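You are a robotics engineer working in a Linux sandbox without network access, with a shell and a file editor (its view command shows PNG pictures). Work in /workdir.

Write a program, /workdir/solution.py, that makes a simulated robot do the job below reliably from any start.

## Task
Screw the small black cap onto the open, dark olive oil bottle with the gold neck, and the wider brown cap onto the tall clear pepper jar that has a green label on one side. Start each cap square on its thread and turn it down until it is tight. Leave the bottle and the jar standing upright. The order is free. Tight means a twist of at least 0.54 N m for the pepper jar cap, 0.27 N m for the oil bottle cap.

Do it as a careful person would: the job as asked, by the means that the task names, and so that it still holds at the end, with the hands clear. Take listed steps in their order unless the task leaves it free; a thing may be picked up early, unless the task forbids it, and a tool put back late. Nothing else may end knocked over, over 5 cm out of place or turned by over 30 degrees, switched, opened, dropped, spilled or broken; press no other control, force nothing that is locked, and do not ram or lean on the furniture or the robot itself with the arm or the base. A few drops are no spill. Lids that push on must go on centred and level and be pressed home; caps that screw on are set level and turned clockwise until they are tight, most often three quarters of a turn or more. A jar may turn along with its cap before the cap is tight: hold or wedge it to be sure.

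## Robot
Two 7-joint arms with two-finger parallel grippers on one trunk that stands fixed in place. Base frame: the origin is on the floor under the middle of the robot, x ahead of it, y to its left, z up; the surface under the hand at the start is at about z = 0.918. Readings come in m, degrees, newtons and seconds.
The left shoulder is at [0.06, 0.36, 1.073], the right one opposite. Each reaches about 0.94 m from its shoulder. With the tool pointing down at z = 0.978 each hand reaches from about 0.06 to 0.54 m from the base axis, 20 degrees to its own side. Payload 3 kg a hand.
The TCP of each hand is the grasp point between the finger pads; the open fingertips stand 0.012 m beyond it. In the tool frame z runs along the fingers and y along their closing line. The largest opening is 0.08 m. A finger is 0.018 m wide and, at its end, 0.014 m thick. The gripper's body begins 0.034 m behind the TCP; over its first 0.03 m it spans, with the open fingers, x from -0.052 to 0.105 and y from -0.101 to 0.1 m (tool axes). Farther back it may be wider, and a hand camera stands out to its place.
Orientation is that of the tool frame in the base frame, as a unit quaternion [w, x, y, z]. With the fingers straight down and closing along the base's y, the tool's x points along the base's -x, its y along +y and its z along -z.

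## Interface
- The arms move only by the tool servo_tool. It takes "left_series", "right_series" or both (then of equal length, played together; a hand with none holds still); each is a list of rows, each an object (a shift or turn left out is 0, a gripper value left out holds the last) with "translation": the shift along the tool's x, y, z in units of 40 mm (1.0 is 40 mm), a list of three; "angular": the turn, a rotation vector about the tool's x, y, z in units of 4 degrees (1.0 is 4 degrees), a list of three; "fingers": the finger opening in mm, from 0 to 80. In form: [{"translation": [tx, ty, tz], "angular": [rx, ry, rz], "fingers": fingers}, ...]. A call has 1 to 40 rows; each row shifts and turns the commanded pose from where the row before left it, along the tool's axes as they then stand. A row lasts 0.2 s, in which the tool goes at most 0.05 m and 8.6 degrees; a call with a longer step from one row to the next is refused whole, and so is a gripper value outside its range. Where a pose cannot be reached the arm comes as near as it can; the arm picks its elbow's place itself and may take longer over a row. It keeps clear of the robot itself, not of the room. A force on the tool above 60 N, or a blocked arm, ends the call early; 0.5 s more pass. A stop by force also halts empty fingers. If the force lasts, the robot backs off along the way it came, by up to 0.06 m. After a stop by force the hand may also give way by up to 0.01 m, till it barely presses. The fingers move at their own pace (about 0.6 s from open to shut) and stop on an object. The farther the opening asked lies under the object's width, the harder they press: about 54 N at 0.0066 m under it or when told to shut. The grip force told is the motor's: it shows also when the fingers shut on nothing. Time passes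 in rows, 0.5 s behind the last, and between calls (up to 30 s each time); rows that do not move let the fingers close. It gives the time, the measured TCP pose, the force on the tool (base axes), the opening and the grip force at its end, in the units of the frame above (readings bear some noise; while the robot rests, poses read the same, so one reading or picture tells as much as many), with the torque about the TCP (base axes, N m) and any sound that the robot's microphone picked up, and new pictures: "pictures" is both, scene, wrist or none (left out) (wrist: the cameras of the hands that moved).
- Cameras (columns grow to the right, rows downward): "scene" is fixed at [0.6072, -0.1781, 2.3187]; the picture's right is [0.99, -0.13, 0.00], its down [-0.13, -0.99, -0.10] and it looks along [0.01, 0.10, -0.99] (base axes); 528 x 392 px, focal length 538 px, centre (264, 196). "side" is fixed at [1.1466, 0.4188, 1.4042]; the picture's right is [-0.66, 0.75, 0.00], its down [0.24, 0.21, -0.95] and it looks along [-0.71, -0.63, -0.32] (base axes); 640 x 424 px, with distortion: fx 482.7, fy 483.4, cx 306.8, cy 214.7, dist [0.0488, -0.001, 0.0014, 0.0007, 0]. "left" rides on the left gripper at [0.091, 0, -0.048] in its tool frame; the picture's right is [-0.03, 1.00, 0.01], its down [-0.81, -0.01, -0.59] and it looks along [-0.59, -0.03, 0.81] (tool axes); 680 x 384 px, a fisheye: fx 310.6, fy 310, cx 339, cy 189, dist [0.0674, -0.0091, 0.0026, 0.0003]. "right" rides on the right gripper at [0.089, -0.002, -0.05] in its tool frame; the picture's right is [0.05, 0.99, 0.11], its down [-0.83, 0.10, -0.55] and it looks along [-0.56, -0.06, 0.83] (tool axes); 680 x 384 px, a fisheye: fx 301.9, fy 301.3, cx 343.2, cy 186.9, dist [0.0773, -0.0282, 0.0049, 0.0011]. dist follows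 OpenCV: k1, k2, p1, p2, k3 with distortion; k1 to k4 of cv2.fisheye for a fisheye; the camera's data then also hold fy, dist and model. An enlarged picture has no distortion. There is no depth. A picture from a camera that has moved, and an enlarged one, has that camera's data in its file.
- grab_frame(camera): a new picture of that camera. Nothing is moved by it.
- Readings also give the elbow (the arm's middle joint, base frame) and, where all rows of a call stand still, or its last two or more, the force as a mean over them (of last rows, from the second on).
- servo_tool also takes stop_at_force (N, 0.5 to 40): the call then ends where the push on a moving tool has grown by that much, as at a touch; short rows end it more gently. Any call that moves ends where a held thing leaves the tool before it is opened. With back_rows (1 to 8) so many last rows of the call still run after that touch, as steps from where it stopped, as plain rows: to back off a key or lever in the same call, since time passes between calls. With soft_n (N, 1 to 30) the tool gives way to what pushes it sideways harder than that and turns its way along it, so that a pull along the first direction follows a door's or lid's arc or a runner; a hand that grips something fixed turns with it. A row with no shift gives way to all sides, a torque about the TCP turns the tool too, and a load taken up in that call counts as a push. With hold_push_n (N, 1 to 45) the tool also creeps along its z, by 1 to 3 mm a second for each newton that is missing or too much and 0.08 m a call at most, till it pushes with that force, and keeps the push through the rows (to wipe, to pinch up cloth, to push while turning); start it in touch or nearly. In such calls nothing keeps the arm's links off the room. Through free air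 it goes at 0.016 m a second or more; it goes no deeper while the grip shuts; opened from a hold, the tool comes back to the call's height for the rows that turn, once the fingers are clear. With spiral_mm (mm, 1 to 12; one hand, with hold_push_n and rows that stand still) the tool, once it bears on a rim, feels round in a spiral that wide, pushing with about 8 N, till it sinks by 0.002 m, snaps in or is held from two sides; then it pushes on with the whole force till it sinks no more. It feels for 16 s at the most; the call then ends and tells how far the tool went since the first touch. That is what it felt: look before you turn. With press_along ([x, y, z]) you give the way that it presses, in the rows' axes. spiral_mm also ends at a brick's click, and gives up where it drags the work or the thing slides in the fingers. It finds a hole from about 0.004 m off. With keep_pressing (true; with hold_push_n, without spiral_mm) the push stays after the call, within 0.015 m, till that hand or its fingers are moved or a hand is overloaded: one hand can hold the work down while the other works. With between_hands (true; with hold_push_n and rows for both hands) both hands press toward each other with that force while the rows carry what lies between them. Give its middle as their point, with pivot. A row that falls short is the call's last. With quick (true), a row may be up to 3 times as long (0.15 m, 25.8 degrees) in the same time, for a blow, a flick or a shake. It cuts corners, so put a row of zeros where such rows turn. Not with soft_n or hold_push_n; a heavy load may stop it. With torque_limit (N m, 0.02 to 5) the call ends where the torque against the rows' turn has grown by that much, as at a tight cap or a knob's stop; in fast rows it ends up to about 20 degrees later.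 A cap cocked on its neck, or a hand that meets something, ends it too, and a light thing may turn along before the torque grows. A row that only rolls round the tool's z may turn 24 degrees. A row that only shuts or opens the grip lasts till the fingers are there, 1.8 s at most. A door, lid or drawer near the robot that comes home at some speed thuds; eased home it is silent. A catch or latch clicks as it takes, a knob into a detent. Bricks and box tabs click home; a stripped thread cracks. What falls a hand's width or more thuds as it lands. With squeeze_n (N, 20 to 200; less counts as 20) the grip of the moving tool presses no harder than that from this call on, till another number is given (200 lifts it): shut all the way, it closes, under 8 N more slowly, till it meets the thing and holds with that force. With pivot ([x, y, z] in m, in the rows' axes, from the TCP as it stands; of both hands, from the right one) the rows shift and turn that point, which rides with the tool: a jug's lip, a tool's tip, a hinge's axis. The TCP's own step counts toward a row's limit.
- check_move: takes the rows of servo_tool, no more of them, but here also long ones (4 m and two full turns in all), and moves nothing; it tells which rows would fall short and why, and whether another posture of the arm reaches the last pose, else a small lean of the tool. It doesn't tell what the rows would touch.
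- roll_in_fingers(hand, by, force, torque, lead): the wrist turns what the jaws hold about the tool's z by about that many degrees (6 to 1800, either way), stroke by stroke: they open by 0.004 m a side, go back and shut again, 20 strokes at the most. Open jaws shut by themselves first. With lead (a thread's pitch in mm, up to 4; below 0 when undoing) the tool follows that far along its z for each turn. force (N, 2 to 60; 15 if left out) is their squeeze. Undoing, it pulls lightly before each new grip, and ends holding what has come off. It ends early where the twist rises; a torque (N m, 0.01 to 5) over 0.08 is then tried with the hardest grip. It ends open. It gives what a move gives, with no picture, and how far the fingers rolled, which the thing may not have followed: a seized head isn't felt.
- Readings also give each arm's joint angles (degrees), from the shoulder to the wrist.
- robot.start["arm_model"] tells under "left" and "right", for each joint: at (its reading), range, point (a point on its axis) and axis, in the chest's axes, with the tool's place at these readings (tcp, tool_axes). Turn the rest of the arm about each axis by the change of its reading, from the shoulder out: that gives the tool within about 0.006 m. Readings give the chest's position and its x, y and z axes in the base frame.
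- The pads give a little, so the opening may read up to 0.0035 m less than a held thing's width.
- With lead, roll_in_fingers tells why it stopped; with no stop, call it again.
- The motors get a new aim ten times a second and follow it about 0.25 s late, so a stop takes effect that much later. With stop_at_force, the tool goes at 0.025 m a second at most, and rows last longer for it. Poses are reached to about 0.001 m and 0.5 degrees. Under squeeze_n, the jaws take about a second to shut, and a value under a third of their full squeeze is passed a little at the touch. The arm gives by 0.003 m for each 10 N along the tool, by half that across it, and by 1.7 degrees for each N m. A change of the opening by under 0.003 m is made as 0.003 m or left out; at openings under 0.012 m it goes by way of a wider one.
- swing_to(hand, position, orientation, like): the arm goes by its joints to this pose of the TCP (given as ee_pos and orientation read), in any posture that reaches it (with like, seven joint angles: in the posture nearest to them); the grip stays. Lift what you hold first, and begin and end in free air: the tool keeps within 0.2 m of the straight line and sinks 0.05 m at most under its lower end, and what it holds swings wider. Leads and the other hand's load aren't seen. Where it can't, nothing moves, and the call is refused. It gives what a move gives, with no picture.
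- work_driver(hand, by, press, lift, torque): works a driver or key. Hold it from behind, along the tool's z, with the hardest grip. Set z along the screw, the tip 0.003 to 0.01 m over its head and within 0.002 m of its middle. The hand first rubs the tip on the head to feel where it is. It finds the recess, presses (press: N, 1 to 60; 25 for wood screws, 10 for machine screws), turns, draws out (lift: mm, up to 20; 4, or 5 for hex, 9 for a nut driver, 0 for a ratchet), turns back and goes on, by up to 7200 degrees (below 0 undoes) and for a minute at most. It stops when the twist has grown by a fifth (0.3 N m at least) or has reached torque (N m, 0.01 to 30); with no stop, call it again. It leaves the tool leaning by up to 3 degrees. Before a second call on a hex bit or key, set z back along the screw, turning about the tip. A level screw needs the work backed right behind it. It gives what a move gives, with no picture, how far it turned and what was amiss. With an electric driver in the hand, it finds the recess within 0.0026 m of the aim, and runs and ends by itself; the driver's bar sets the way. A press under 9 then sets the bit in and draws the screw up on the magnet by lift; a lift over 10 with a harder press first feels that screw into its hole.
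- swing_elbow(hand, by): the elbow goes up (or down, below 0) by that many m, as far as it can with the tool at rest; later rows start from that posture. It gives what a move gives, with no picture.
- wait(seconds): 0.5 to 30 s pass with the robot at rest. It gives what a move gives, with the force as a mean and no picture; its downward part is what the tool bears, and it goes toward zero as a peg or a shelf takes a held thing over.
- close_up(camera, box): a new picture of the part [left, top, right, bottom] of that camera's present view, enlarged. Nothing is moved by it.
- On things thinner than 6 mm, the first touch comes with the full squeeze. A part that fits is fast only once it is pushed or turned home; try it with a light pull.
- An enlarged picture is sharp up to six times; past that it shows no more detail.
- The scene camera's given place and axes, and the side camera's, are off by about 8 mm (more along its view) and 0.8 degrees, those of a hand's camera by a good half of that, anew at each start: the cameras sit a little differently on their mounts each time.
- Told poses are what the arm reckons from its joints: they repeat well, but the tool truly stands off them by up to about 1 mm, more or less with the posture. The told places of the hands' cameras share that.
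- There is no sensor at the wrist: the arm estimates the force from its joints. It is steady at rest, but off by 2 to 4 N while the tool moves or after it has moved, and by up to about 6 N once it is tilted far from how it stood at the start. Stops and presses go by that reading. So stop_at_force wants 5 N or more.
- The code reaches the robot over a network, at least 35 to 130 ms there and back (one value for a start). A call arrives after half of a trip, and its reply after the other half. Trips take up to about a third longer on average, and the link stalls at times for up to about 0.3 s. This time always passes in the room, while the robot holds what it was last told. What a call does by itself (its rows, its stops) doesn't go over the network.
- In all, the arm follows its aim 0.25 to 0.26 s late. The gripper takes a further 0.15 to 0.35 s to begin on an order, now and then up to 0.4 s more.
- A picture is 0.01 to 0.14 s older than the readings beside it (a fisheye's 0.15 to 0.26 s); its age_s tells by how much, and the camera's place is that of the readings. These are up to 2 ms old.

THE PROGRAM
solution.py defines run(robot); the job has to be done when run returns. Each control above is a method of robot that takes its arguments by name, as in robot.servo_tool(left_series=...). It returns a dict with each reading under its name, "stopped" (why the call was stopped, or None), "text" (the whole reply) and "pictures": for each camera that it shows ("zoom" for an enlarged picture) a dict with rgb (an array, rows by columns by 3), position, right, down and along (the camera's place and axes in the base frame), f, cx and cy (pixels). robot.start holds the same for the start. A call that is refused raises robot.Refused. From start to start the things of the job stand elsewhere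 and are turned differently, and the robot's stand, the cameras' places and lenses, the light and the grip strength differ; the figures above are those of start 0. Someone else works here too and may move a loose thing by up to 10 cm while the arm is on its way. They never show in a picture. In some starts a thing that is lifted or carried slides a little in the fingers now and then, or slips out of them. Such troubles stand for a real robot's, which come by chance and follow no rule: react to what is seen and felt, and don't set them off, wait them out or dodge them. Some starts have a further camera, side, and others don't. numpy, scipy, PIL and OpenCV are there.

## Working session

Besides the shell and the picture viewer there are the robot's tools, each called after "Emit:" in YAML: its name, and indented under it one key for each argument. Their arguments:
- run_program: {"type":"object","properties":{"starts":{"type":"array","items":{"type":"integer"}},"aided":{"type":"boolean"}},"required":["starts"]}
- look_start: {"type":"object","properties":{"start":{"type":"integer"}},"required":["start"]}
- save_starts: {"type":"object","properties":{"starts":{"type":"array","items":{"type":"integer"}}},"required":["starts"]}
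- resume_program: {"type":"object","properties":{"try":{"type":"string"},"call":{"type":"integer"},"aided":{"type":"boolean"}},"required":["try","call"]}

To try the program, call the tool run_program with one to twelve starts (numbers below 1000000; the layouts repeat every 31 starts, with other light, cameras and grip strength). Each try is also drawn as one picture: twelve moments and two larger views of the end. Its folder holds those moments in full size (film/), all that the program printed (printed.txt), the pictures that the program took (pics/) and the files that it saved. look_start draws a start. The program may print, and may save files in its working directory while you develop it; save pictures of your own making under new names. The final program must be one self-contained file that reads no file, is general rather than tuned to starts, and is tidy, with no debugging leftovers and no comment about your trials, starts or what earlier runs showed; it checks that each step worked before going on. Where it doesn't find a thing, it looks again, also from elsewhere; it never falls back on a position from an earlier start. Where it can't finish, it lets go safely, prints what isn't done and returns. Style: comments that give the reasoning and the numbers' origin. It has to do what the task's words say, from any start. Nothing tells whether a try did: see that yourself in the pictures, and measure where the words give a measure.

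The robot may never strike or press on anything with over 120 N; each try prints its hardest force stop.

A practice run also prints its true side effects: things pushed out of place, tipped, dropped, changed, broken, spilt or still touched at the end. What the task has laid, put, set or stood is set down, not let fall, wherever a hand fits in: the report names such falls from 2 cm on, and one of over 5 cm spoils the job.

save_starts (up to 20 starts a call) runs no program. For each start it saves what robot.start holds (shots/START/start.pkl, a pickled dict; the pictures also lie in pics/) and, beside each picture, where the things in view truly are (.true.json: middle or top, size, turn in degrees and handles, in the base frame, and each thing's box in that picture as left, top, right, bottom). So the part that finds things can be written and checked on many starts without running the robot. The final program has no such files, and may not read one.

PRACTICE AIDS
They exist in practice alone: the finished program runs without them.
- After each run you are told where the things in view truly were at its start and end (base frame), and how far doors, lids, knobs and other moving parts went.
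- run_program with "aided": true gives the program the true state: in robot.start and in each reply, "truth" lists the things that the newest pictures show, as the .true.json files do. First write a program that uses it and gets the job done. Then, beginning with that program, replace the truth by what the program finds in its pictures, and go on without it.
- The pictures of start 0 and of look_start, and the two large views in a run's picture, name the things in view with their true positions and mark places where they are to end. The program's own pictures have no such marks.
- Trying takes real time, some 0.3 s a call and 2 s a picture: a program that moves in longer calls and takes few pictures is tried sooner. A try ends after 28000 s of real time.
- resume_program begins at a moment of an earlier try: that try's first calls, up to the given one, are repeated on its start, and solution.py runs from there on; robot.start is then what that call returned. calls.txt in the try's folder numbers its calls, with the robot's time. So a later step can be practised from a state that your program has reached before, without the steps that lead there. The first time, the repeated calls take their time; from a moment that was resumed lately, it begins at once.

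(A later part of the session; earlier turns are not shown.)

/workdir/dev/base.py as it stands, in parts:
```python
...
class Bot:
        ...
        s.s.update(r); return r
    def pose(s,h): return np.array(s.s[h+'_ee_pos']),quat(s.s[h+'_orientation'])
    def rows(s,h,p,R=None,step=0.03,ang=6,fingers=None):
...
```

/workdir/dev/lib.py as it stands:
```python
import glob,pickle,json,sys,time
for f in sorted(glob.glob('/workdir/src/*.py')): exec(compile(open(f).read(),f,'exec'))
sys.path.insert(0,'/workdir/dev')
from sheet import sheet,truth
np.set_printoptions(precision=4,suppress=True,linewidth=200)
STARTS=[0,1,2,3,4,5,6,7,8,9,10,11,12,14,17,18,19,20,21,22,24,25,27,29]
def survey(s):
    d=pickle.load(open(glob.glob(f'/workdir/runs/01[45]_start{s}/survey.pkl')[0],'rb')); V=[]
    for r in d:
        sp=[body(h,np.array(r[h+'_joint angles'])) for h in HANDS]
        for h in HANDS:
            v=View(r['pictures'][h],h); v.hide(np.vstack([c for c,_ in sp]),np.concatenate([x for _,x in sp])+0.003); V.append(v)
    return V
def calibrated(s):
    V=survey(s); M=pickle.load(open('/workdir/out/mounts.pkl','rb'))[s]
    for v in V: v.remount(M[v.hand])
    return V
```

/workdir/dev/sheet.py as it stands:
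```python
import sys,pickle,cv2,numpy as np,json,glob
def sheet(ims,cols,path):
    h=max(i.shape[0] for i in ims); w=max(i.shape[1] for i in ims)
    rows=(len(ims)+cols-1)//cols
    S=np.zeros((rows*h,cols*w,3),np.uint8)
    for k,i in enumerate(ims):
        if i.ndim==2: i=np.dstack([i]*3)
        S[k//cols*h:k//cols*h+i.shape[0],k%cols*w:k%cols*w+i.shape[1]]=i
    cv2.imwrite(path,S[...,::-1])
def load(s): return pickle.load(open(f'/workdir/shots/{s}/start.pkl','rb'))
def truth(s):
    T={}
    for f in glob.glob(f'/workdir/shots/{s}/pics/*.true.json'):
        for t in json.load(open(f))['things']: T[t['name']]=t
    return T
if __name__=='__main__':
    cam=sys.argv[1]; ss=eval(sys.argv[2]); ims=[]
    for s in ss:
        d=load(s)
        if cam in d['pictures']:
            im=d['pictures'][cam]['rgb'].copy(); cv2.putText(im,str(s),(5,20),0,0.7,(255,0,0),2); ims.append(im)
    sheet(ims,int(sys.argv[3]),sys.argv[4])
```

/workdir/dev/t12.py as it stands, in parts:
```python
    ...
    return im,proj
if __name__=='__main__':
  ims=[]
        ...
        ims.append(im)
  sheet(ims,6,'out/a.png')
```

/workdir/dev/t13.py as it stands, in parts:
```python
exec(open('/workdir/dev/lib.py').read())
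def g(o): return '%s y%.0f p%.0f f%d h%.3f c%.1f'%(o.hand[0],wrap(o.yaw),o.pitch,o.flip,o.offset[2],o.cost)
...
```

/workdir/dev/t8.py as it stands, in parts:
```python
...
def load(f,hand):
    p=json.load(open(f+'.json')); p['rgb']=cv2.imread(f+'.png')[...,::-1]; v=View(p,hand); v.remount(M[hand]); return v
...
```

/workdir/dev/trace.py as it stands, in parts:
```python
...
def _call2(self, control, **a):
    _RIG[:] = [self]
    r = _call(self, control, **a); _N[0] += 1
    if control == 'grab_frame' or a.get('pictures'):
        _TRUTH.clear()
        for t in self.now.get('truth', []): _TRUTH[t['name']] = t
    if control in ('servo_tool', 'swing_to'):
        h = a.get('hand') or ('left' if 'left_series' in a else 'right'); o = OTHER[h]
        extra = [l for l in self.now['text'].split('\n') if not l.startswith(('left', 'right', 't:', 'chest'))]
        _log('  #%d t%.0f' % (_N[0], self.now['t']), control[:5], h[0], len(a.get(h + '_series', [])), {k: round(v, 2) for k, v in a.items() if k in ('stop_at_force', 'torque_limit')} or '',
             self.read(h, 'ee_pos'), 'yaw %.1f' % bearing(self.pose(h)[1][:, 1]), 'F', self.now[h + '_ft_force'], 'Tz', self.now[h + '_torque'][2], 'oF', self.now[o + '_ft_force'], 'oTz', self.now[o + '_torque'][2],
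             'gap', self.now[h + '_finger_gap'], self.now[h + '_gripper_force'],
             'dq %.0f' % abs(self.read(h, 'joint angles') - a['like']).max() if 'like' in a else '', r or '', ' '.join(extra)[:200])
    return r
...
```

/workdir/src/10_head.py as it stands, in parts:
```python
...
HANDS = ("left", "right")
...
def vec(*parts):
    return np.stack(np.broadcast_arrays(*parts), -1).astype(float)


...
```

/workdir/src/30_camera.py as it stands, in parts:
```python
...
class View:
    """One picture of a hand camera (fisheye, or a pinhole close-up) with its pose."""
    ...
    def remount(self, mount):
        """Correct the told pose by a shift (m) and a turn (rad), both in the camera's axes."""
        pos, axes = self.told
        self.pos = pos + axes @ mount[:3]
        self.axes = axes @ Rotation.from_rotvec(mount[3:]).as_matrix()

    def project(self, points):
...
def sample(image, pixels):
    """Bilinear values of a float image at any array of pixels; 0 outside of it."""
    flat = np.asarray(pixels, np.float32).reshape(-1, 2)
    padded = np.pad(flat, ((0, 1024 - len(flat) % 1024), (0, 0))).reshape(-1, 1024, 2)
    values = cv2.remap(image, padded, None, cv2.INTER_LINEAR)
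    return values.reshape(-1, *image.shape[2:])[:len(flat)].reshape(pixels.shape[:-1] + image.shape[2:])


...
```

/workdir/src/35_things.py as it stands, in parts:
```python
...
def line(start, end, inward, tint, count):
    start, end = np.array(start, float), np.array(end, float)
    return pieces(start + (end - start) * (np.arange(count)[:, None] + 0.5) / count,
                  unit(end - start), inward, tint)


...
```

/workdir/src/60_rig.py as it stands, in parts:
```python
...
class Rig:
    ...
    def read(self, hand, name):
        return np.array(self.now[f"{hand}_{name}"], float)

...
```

```bash
cd /workdir && cat > dev/t14.py <<'E'
exec(open('/workdir/dev/lib.py').read())
M=pickle.load(open('/workdir/out/mounts.pkl','rb'))
def toolviews(s,h):
    d=pickle.load(open(glob.glob(f'/workdir/runs/01[45]_start{s}/survey.pkl')[0],'rb')); V=[]
    for r in d:
        v=View(r['pictures'][h],h); R=Rotation.from_quat(np.roll(r[h+'_orientation'],-1)).as_matrix(); p=np.array(r[h+'_ee_pos'])
        v.told=((v.told[0]-p)@R,R.T@v.told[1]); v.remount(M[s][h]); v.gap=r[h+'_finger_gap']; V.append(v)
    return V
if __name__=='__main__':
    zz,yy=np.mgrid[0.022:-0.025:-0.0001,-0.065:0.065:0.0001]
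    acc=0
    for s in STARTS[:12]:
        for h in HANDS:
            V=toolviews(s,h); med=np.median([v.rgb for v in V],0).astype(np.float32)
            im=sample(med,V[0].project(vec(0.009,yy,zz)))
            if s==2 and h=='left': one=im
            acc=acc+im/24
    ims=[]
    for im in (one,acc):
        im=(np.sqrt(im/255)*255).astype(np.uint8).copy()
        for z in np.arange(-0.02,0.021,0.005): y=int((0.022-z)/0.0001+.5); cv2.line(im,(300,y),(1000,y),(255,255,0),1); cv2.putText(im,'%d'%round(z*1000),(640,y-2),0,0.5,(255,255,0))
        for x in (-0.054,-0.04,0.04,0.054): cv2.line(im,(int((x+0.065)/0.0001+.5),0),(int((x+0.065)/0.0001+.5),640),(0,255,255),1)
        ims.append(im)
    sheet(ims,1,'out/a.png')
E
python dev/t14.py
```

```text
(no output)
```

View /workdir/out/a.png

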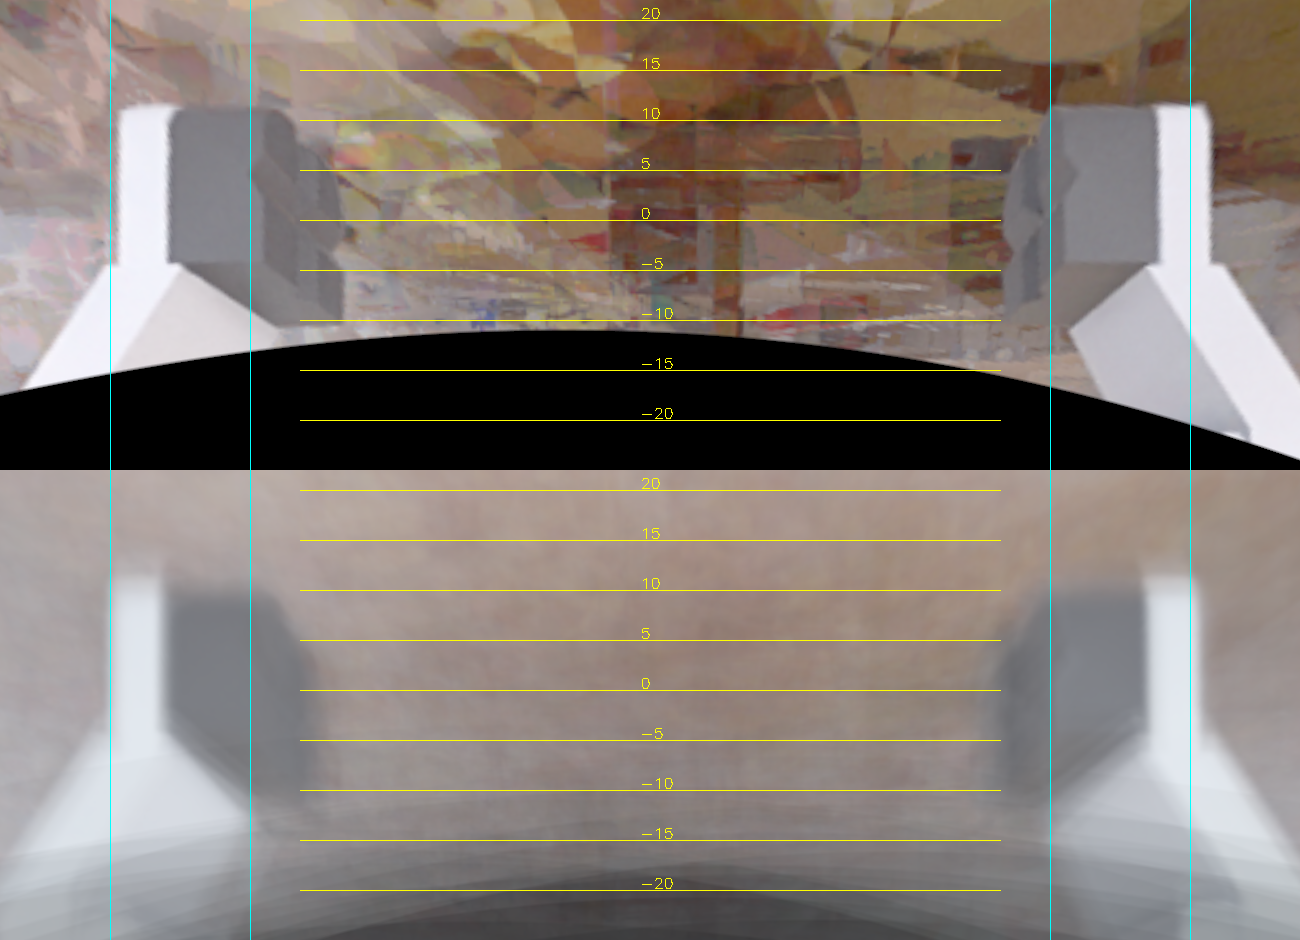

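```bash
cd /workdir && cat src/10_head.py src/20_arm.py src/30_camera.py
```

```text
"""Screw the two loose caps onto the olive oil bottle and the pepper jar.

The hand cameras first survey the counter: that calibrates their mounts, finds the four things and
maps what stands round them.  Then, for each vessel: carry it to a spot that both arms can work
at (only if they cannot where it stands), set its cap on, hold its body with one hand while the
other turns the cap to its stop, and put it back.  Every pose is chosen from many candidates by
its clearance and its joint margins, and every thing is measured afresh before it is touched.

Lengths are in metres and angles in degrees unless a name says otherwise.
"""
import itertools
from contextlib import contextmanager

import cv2
import numpy as np
from scipy import ndimage, sparse
from scipy.interpolate import interp1d
from scipy.optimize import least_squares
from scipy.sparse.csgraph import dijkstra
from scipy.spatial import cKDTree
from scipy.spatial.distance import cdist
from scipy.spatial.transform import Rotation

HANDS = ("left", "right")
OTHER = {"left": "right", "right": "left"}
UP = np.array([0.0, 0.0, 1.0])


class Trouble(Exception):
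    """A step did not work; the caller lets go, looks again and makes a new plan."""


# ---------------------------------------------------------------------------------------------
# Small geometry.  Everything broadcasts over leading axes, so thousands of poses go at once.
# ---------------------------------------------------------------------------------------------

def dot(a, b):
    return np.einsum("...i,...i->...", a, b)


def norm(v):
    return np.sqrt(dot(v, v))


def unit(v):
    return v / (norm(v)[..., None] + 1e-12)


def vec(*parts):
    return np.stack(np.broadcast_arrays(*parts), -1).astype(float)


def wrap(angle, period=360):
    return (angle + period / 2) % period - period / 2


def heading(yaw):
    return vec(np.cos(np.radians(yaw)), np.sin(np.radians(yaw)), 0)


def bearing(v):
    return np.degrees(np.arctan2(v[..., 1], v[..., 0]))


def turned(v, axis, angle):
    c, s = np.cos(np.radians(angle))[..., None], np.sin(np.radians(angle))[..., None]
    return v * c + np.cross(axis, v) * s + axis * dot(axis, v)[..., None] * (1 - c)


def tool_axes(yaw, pitch, flip=1):
    """Tool frame with a level closing line, pointing to `yaw` and `pitch` under the horizon.

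    With flip = 1 the camera is on the lower (or rear) side, with flip = -1 opposite.
    """
    yaw, pitch, flip = np.broadcast_arrays(yaw, pitch, flip)
    y = heading(yaw + 90.0)
    z = turned(heading(yaw), y, pitch)
    y = y * flip[..., None]
    return np.stack([np.cross(y, z), y, z], -1)


# ---------------------------------------------------------------------------------------------
# The arms.  Lengths and ranges are those of robot.start["arm_model"]; the left arm's readings
# are those of a mirrored right arm.
# ---------------------------------------------------------------------------------------------

UPPER_ARM, ELBOW_OFFSET, FOREARM, WRIST_OFFSET, WRIST_TO_TCP = 0.316, 0.0825, 0.384, 0.088, 0.2071
LOW = np.array([-164.0, -99, -164, 36, -164, -33, -209])  # at 27 the elbow would be stretched
HIGH = np.array([164.0, 99, 164, 174, 164, 179, 119])
MIRROR = {"left": np.array([1.0, -1, 1]), "right": np.ones(3)}
SHOULDER = np.array([0.06, -0.36, 1.073])

# Spheres (x, y, z, radius) round the hand in tool axes, from the data sheet and side pictures.
HAND_SPHERES = np.array(
    [(0, y, -0.053, 0.023) for y in (-0.082, -0.055, -0.028, 0, 0.028, 0.055, 0.082)]  # palm
    + [(0, y, -0.082, 0.033) for y in (-0.075, -0.038, 0, 0.038, 0.075)]  # housing
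    + [(-0.038, 0, -0.074, 0.021), (-0.038, 0, -0.095, 0.021)]  # box on its back
    + [(0.091, 0, -0.056, 0.026), (0.06, 0, -0.085, 0.016)]  # camera and its stalk
    + [(0, y, -0.122, 0.036) for y in (-0.058, 0.058)]  # grip and plug on the flange
    + [(0, 0, z, 0.051) for z in (-0.135, -0.17, -0.205, -0.245)])  # last link
FINGER_SPHERES = 4  # these come first in body()
PALM_SPHERES = FINGER_SPHERES + 14  # up to here the spheres are close to what the hand holds


def links(hand, q):
    """Joint axes, elbow, wrist, TCP and tool axes for the postures q."""
    a1 = np.broadcast_to(UP, q.shape[:-1] + (3,))
    axes = [a1, heading(q[..., 0] + 90)]
    for joint in range(1, 6):
        axes.append(turned(axes[-2], axes[-1], q[..., joint]))
    _, _, a3, a4, a5, a6, z = axes
    elbow = SHOULDER + UPPER_ARM * a3 + ELBOW_OFFSET * np.cross(a4, a3)
    wrist = elbow - ELBOW_OFFSET * np.cross(a4, a5) + FOREARM * a5
    back = np.cross(a6, z)
    tcp = wrist - WRIST_OFFSET * back + WRIST_TO_TCP * z
    m = MIRROR[hand]
    x, z = turned(back, z, q[..., 6]) * m, z * m
    return np.stack(axes, -2) * m, elbow * m, wrist * m, tcp * m, np.stack([x, np.cross(z, x), z], -1)


def tool_pose(hand, q):
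    return links(hand, q)[3:]


def body(hand, q, gap=0.08):
    """Centres and radii of spheres that cover fingers, hand and arm, in that order."""
    axes, elbow, wrist, tcp, tool = links(hand, q)
    _, a2, a3, a4, a5, a6, _ = np.moveaxis(axes, -2, 0)
    side = a6 * MIRROR[hand][1]  # the forearm bows out to the same side on both arms
    shoulder = SHOULDER * MIRROR[hand]
    fingers = [(0, s * (gap / 2 + y), z, r) for s in (-1, 1)
               for y, z, r in ((0.007, 0.002, 0.012), (0.016, -0.021, 0.015))]
    local = np.vstack([fingers, HAND_SPHERES])
    arm = [(wrist, 0.058), (wrist + 0.075 * side, 0.06),
           ((wrist + tcp - WRIST_TO_TCP * tool[..., 2]) / 2, 0.055)]
    arm += [(wrist - along * a5 + out * side, r) for along, out, r in
            ((0.07, 0.08, 0.05), (0.13, 0.07, 0.045), (0.19, 0.03, 0.06), (0.25, 0, 0.062), (0.31, 0, 0.065))]
    arm += [(elbow + out * a4, 0.068) for out in (-0.05, 0.05)]
    arm += [(shoulder + along * a3, 0.07) for along in (0.27, 0.19, 0.11)]
    arm += [(shoulder + out * a2, 0.07) for out in (-0.06, 0.06)]
    centres = np.concatenate([tcp[..., None, :] + local[:, :3] @ np.swapaxes(tool, -1, -2),
                              np.stack([c for c, _ in arm], -2)], -2)
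    return centres, np.r_[local[:, 3], [r for _, r in arm]]


def postures(hand, tcp, tool, step=8):
    """All postures for n poses, with the last joint in steps: (index of the pose, angles).

    The last joint's angle fixes the wrist, its distance fixes the elbow's bend, and the rest
    follows in closed form, with two branches at the wrist and two at the shoulder.
    """
    m = MIRROR[hand]
    index, q7 = (a.ravel() for a in np.meshgrid(np.arange(len(tool)), np.arange(LOW[6] + 3, HIGH[6], step)))
    z = (tool[..., 2] * m)[index]
    back = turned((tool[..., 0] * m)[index], z, -q7)
    wrist = np.broadcast_to(tcp * m, (len(tool), 3))[index] - SHOULDER - WRIST_TO_TCP * z + WRIST_OFFSET * back
    upper, fore = np.hypot(UPPER_ARM, ELBOW_OFFSET), np.hypot(FOREARM, ELBOW_OFFSET)
    near = (norm(wrist) < upper + fore) & (norm(wrist) > 0.2)
    index, q7, z, back, wrist = (a[near] for a in (index, q7, z, back, wrist))
    span, a6 = norm(wrist), np.cross(z, back)
    kinks = np.arctan2(ELBOW_OFFSET, [UPPER_ARM, FOREARM])
    q4 = np.pi - np.arccos((upper ** 2 + fore ** 2 - span ** 2) / (2 * upper * fore)) + kinks.sum()
    cone = np.arccos((fore ** 2 + span ** 2 - upper ** 2) / (2 * fore * span)) + kinks[1]
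    u, v = -dot(wrist, back), dot(wrist, z)
    ratio = span * np.cos(cone) / np.hypot(u, v)
    found = []
    for wrist_branch, shoulder_branch in itertools.product((1, -1), repeat=2):
        q6 = np.arctan2(u, v) + wrist_branch * np.arccos(np.clip(ratio, -1, 1))
        a5 = turned(z, a6, -np.degrees(q6))
        a4 = unit(np.cross(wrist, a5))
        a3 = turned(a5, a4, -np.degrees(q4))
        q1 = bearing(shoulder_branch * a3)
        a2 = heading(q1 + 90)
        rest = vec(shoulder_branch * np.arccos(np.clip(a3[:, 2], -1, 1)),
                   np.arctan2(dot(np.cross(a2, a4), a3), dot(a2, a4)), q4,
                   np.arctan2(dot(np.cross(a4, a6), a5), dot(a4, a6)), q6)
        q = np.c_[q1, wrap(np.degrees(rest)), q7]
        ok = (abs(ratio) <= 1) & (slack(q) > 0)
        found.append((index[ok], q[ok]))
    return tuple(np.concatenate(part) for part in zip(*found))


def slack(q):
    """Degrees that are left to the nearest end of a joint's range."""
    return np.minimum(q - LOW, HIGH - q).min(-1)


def follow(hand, q, tcp, tool):
    """The posture in which a short straight move from q to a pose ends, and by how much it misses.

    servo_tool moves the joints about as little as it can, so this takes least-squares steps too.
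    """
    handed = MIRROR[hand][1]
    shoulder = SHOULDER * MIRROR[hand]
    for last in (False, False, False, True):
        axes, elbow, wrist, now, now_tool = links(hand, q)
        twist = np.cross(now_tool, tool, axis=-2).sum(-1) / 2
        if last:
            return q, norm(tcp - now) + 0.1 * norm(twist)
        levers = np.stack([now - shoulder] * 3 + [now - elbow, now - wrist, now - wrist, 0 * now], -2)
        jacobian = handed * np.concatenate([np.cross(axes, levers), axes], -1)
        error = np.concatenate([tcp - now, twist], -1)[..., None]
        step = jacobian @ np.linalg.solve(np.swapaxes(jacobian, -1, -2) @ jacobian + 1e-5 * np.eye(6), error)
        q = q + np.clip(np.degrees(step[..., 0]), -20, 20)


# ---------------------------------------------------------------------------------------------
# Cameras
# ---------------------------------------------------------------------------------------------

class View:
    """One picture of a hand camera (fisheye, or a pinhole close-up) with its pose."""

    def __init__(self, picture, hand):
        self.hand = hand
        self.rgb = np.ascontiguousarray(picture["rgb"], np.uint8)
        self.size = np.array(self.rgb.shape[1::-1])
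        self.focal = np.array([picture["f"], picture.get("fy", picture["f"])], float)
        self.centre = np.array([picture["cx"], picture["cy"]]) - 0.5  # as a pixel index
        self.fisheye = list(map(float, picture["dist"])) if picture.get("model") == "fisheye" else None
        axes = np.array([picture["right"], picture["down"], picture["along"]], float).T
        self.told = np.array(picture["position"], float), Rotation.from_matrix(axes).as_matrix()
        self.pos, self.axes = self.told
        # The picture without its grain; the fourth channel is 0 where the robot hides the room.
        self.soft = cv2.GaussianBlur(np.float32(np.dstack([self.rgb, np.ones(self.rgb.shape[:2])])), (0, 0), 0.7)
        self.free = self.soft[..., 3]

    def remount(self, mount):
        """Correct the told pose by a shift (m) and a turn (rad), both in the camera's axes."""
        pos, axes = self.told
        self.pos = pos + axes @ mount[:3]
        self.axes = axes @ Rotation.from_rotvec(mount[3:]).as_matrix()

    def project(self, points):
        kind = points.dtype.type  # single precision stays single: it is three times as fast
        x, y, z = np.tensordot(kind(self.axes), points - kind(self.pos), (0, -1))
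        if self.fisheye is None:
            scale = 1 / np.maximum(z, 1e-3)
        else:
            r = np.sqrt(x * x + y * y + 1e-14)
            t = np.minimum(np.arctan2(r, z), 1.5)
            k, t2 = self.fisheye, t * t
            scale = t / r * (1 + t2 * (k[0] + t2 * (k[1] + t2 * (k[2] + t2 * k[3]))))
        (fx, fy), (cx, cy) = self.focal.tolist(), self.centre.tolist()
        return np.stack([x * scale * fx + cx, y * scale * fy + cy], -1)

    def local_rays(self, pixels):
        flat = (np.asarray(pixels, float) - self.centre) / self.focal
        if self.fisheye is not None and flat.size:
            flat = cv2.fisheye.undistortPoints(flat.reshape(-1, 1, 2), np.eye(3),
                                               np.array(self.fisheye, float)).reshape(flat.shape)
        return unit(vec(flat[..., 0], flat[..., 1], 1))

    def rays(self, pixels):
        return self.local_rays(pixels) @ self.axes.T

    def hide(self, centres, radii):
        """Mark what the robot's spheres cover, and the fisheye's dark corners, as unseen."""
        step = 4
        rows, cols = np.mgrid[0:self.size[1]:step, 0:self.size[0]:step] + (step - 1) / 2
        rays = self.rays(vec(cols, rows))
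        to = centres - self.pos
        apart = norm(to) > radii + 0.015  # leaves out the spheres of the camera's own housing
        edge = np.sqrt(dot(to, to)[apart] - radii[apart] ** 2)
        free = (rays @ to[apart].T < edge).all(-1) & (rays @ self.axes[:, 2] > np.cos(0.98))
        self.free *= cv2.resize(free.astype(np.float32), tuple(map(int, self.size)))


def sample(image, pixels):
    """Bilinear values of a float image at any array of pixels; 0 outside of it."""
    flat = np.asarray(pixels, np.float32).reshape(-1, 2)
    padded = np.pad(flat, ((0, 1024 - len(flat) % 1024), (0, 0))).reshape(-1, 1024, 2)
    values = cv2.remap(image, padded, None, cv2.INTER_LINEAR)
    return values.reshape(-1, *image.shape[2:])[:len(flat)].reshape(pixels.shape[:-1] + image.shape[2:])


def calibrate(views):
    """Find how both cameras truly sit on their hands, and correct the views by it.

    The arm's poses are good to 1 mm but the mounts only to 5 mm and 0.5 degrees.  Rays to the
    same feature from two poses must meet, which fixes the six unknowns of each mount.
    """
    sift = cv2.SIFT_create(1500, contrastThreshold=0.015)
    found = []
    for view in views:
        grey = cv2.cvtColor(view.rgb, cv2.COLOR_RGB2GRAY)
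        mask = cv2.erode((view.free > 0.9).astype(np.uint8), np.ones((9, 9)))
        keys, codes = sift.detectAndCompute(np.sqrt(grey * 255.0).astype(np.uint8), mask)
        # SIFT doubles the picture first, which shifts its key points by a quarter pixel.
        found.append((view.local_rays(np.array([k.pt for k in keys]).reshape(-1, 2) - 0.25), codes))
    pairs = []
    for (i, (rays_i, codes_i)), (j, (rays_j, codes_j)) in itertools.combinations(enumerate(found), 2):
        if min(len(rays_i), len(rays_j)) > 2 and norm(views[i].pos - views[j].pos) > 0.04:
            pairs += [(i, j, rays_i[m.queryIdx], rays_j[m.trainIdx])
                      for m, second in cv2.BFMatcher().knnMatch(codes_i, codes_j, 2)
                      if m.distance < 0.75 * second.distance]
    if len(pairs) < 100:
        raise Trouble("the hand cameras show too little to be calibrated")
    first, second, ray_a, ray_b = map(np.array, zip(*pairs))

    def meet(mounts):
        for view in views:
            view.remount(mounts.reshape(2, 6)[HANDS.index(view.hand)])
        pos, axes = np.array([v.pos for v in views]), np.array([v.axes for v in views])
        a, b = dot(axes[first], ray_a[:, None]), dot(axes[second], ray_b[:, None])
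        base, n = pos[second] - pos[first], np.cross(a, b)
        miss = dot(base, n) / np.hypot(norm(np.cross(base, a)), norm(np.cross(base, b)))
        depth = dot(np.cross(base, b), n) / (dot(n, n) + 1e-12)
        return miss, depth

    spread = np.tile([0.005] * 3 + [0.008] * 3, 2)
    mounts = np.zeros(12)
    for scale in (0.008, 0.003, 0.001):  # radians; a pixel is about 0.003
        miss, depth = meet(mounts)
        good = (abs(miss) < 4 * scale) & (depth > 0.08)
        mounts = least_squares(lambda m: np.r_[meet(m)[0][good] / scale, m / spread], mounts,
                               x_scale=spread, loss="soft_l1").x
    meet(mounts)
    return dict(zip(HANDS, mounts.reshape(2, 6)))
```

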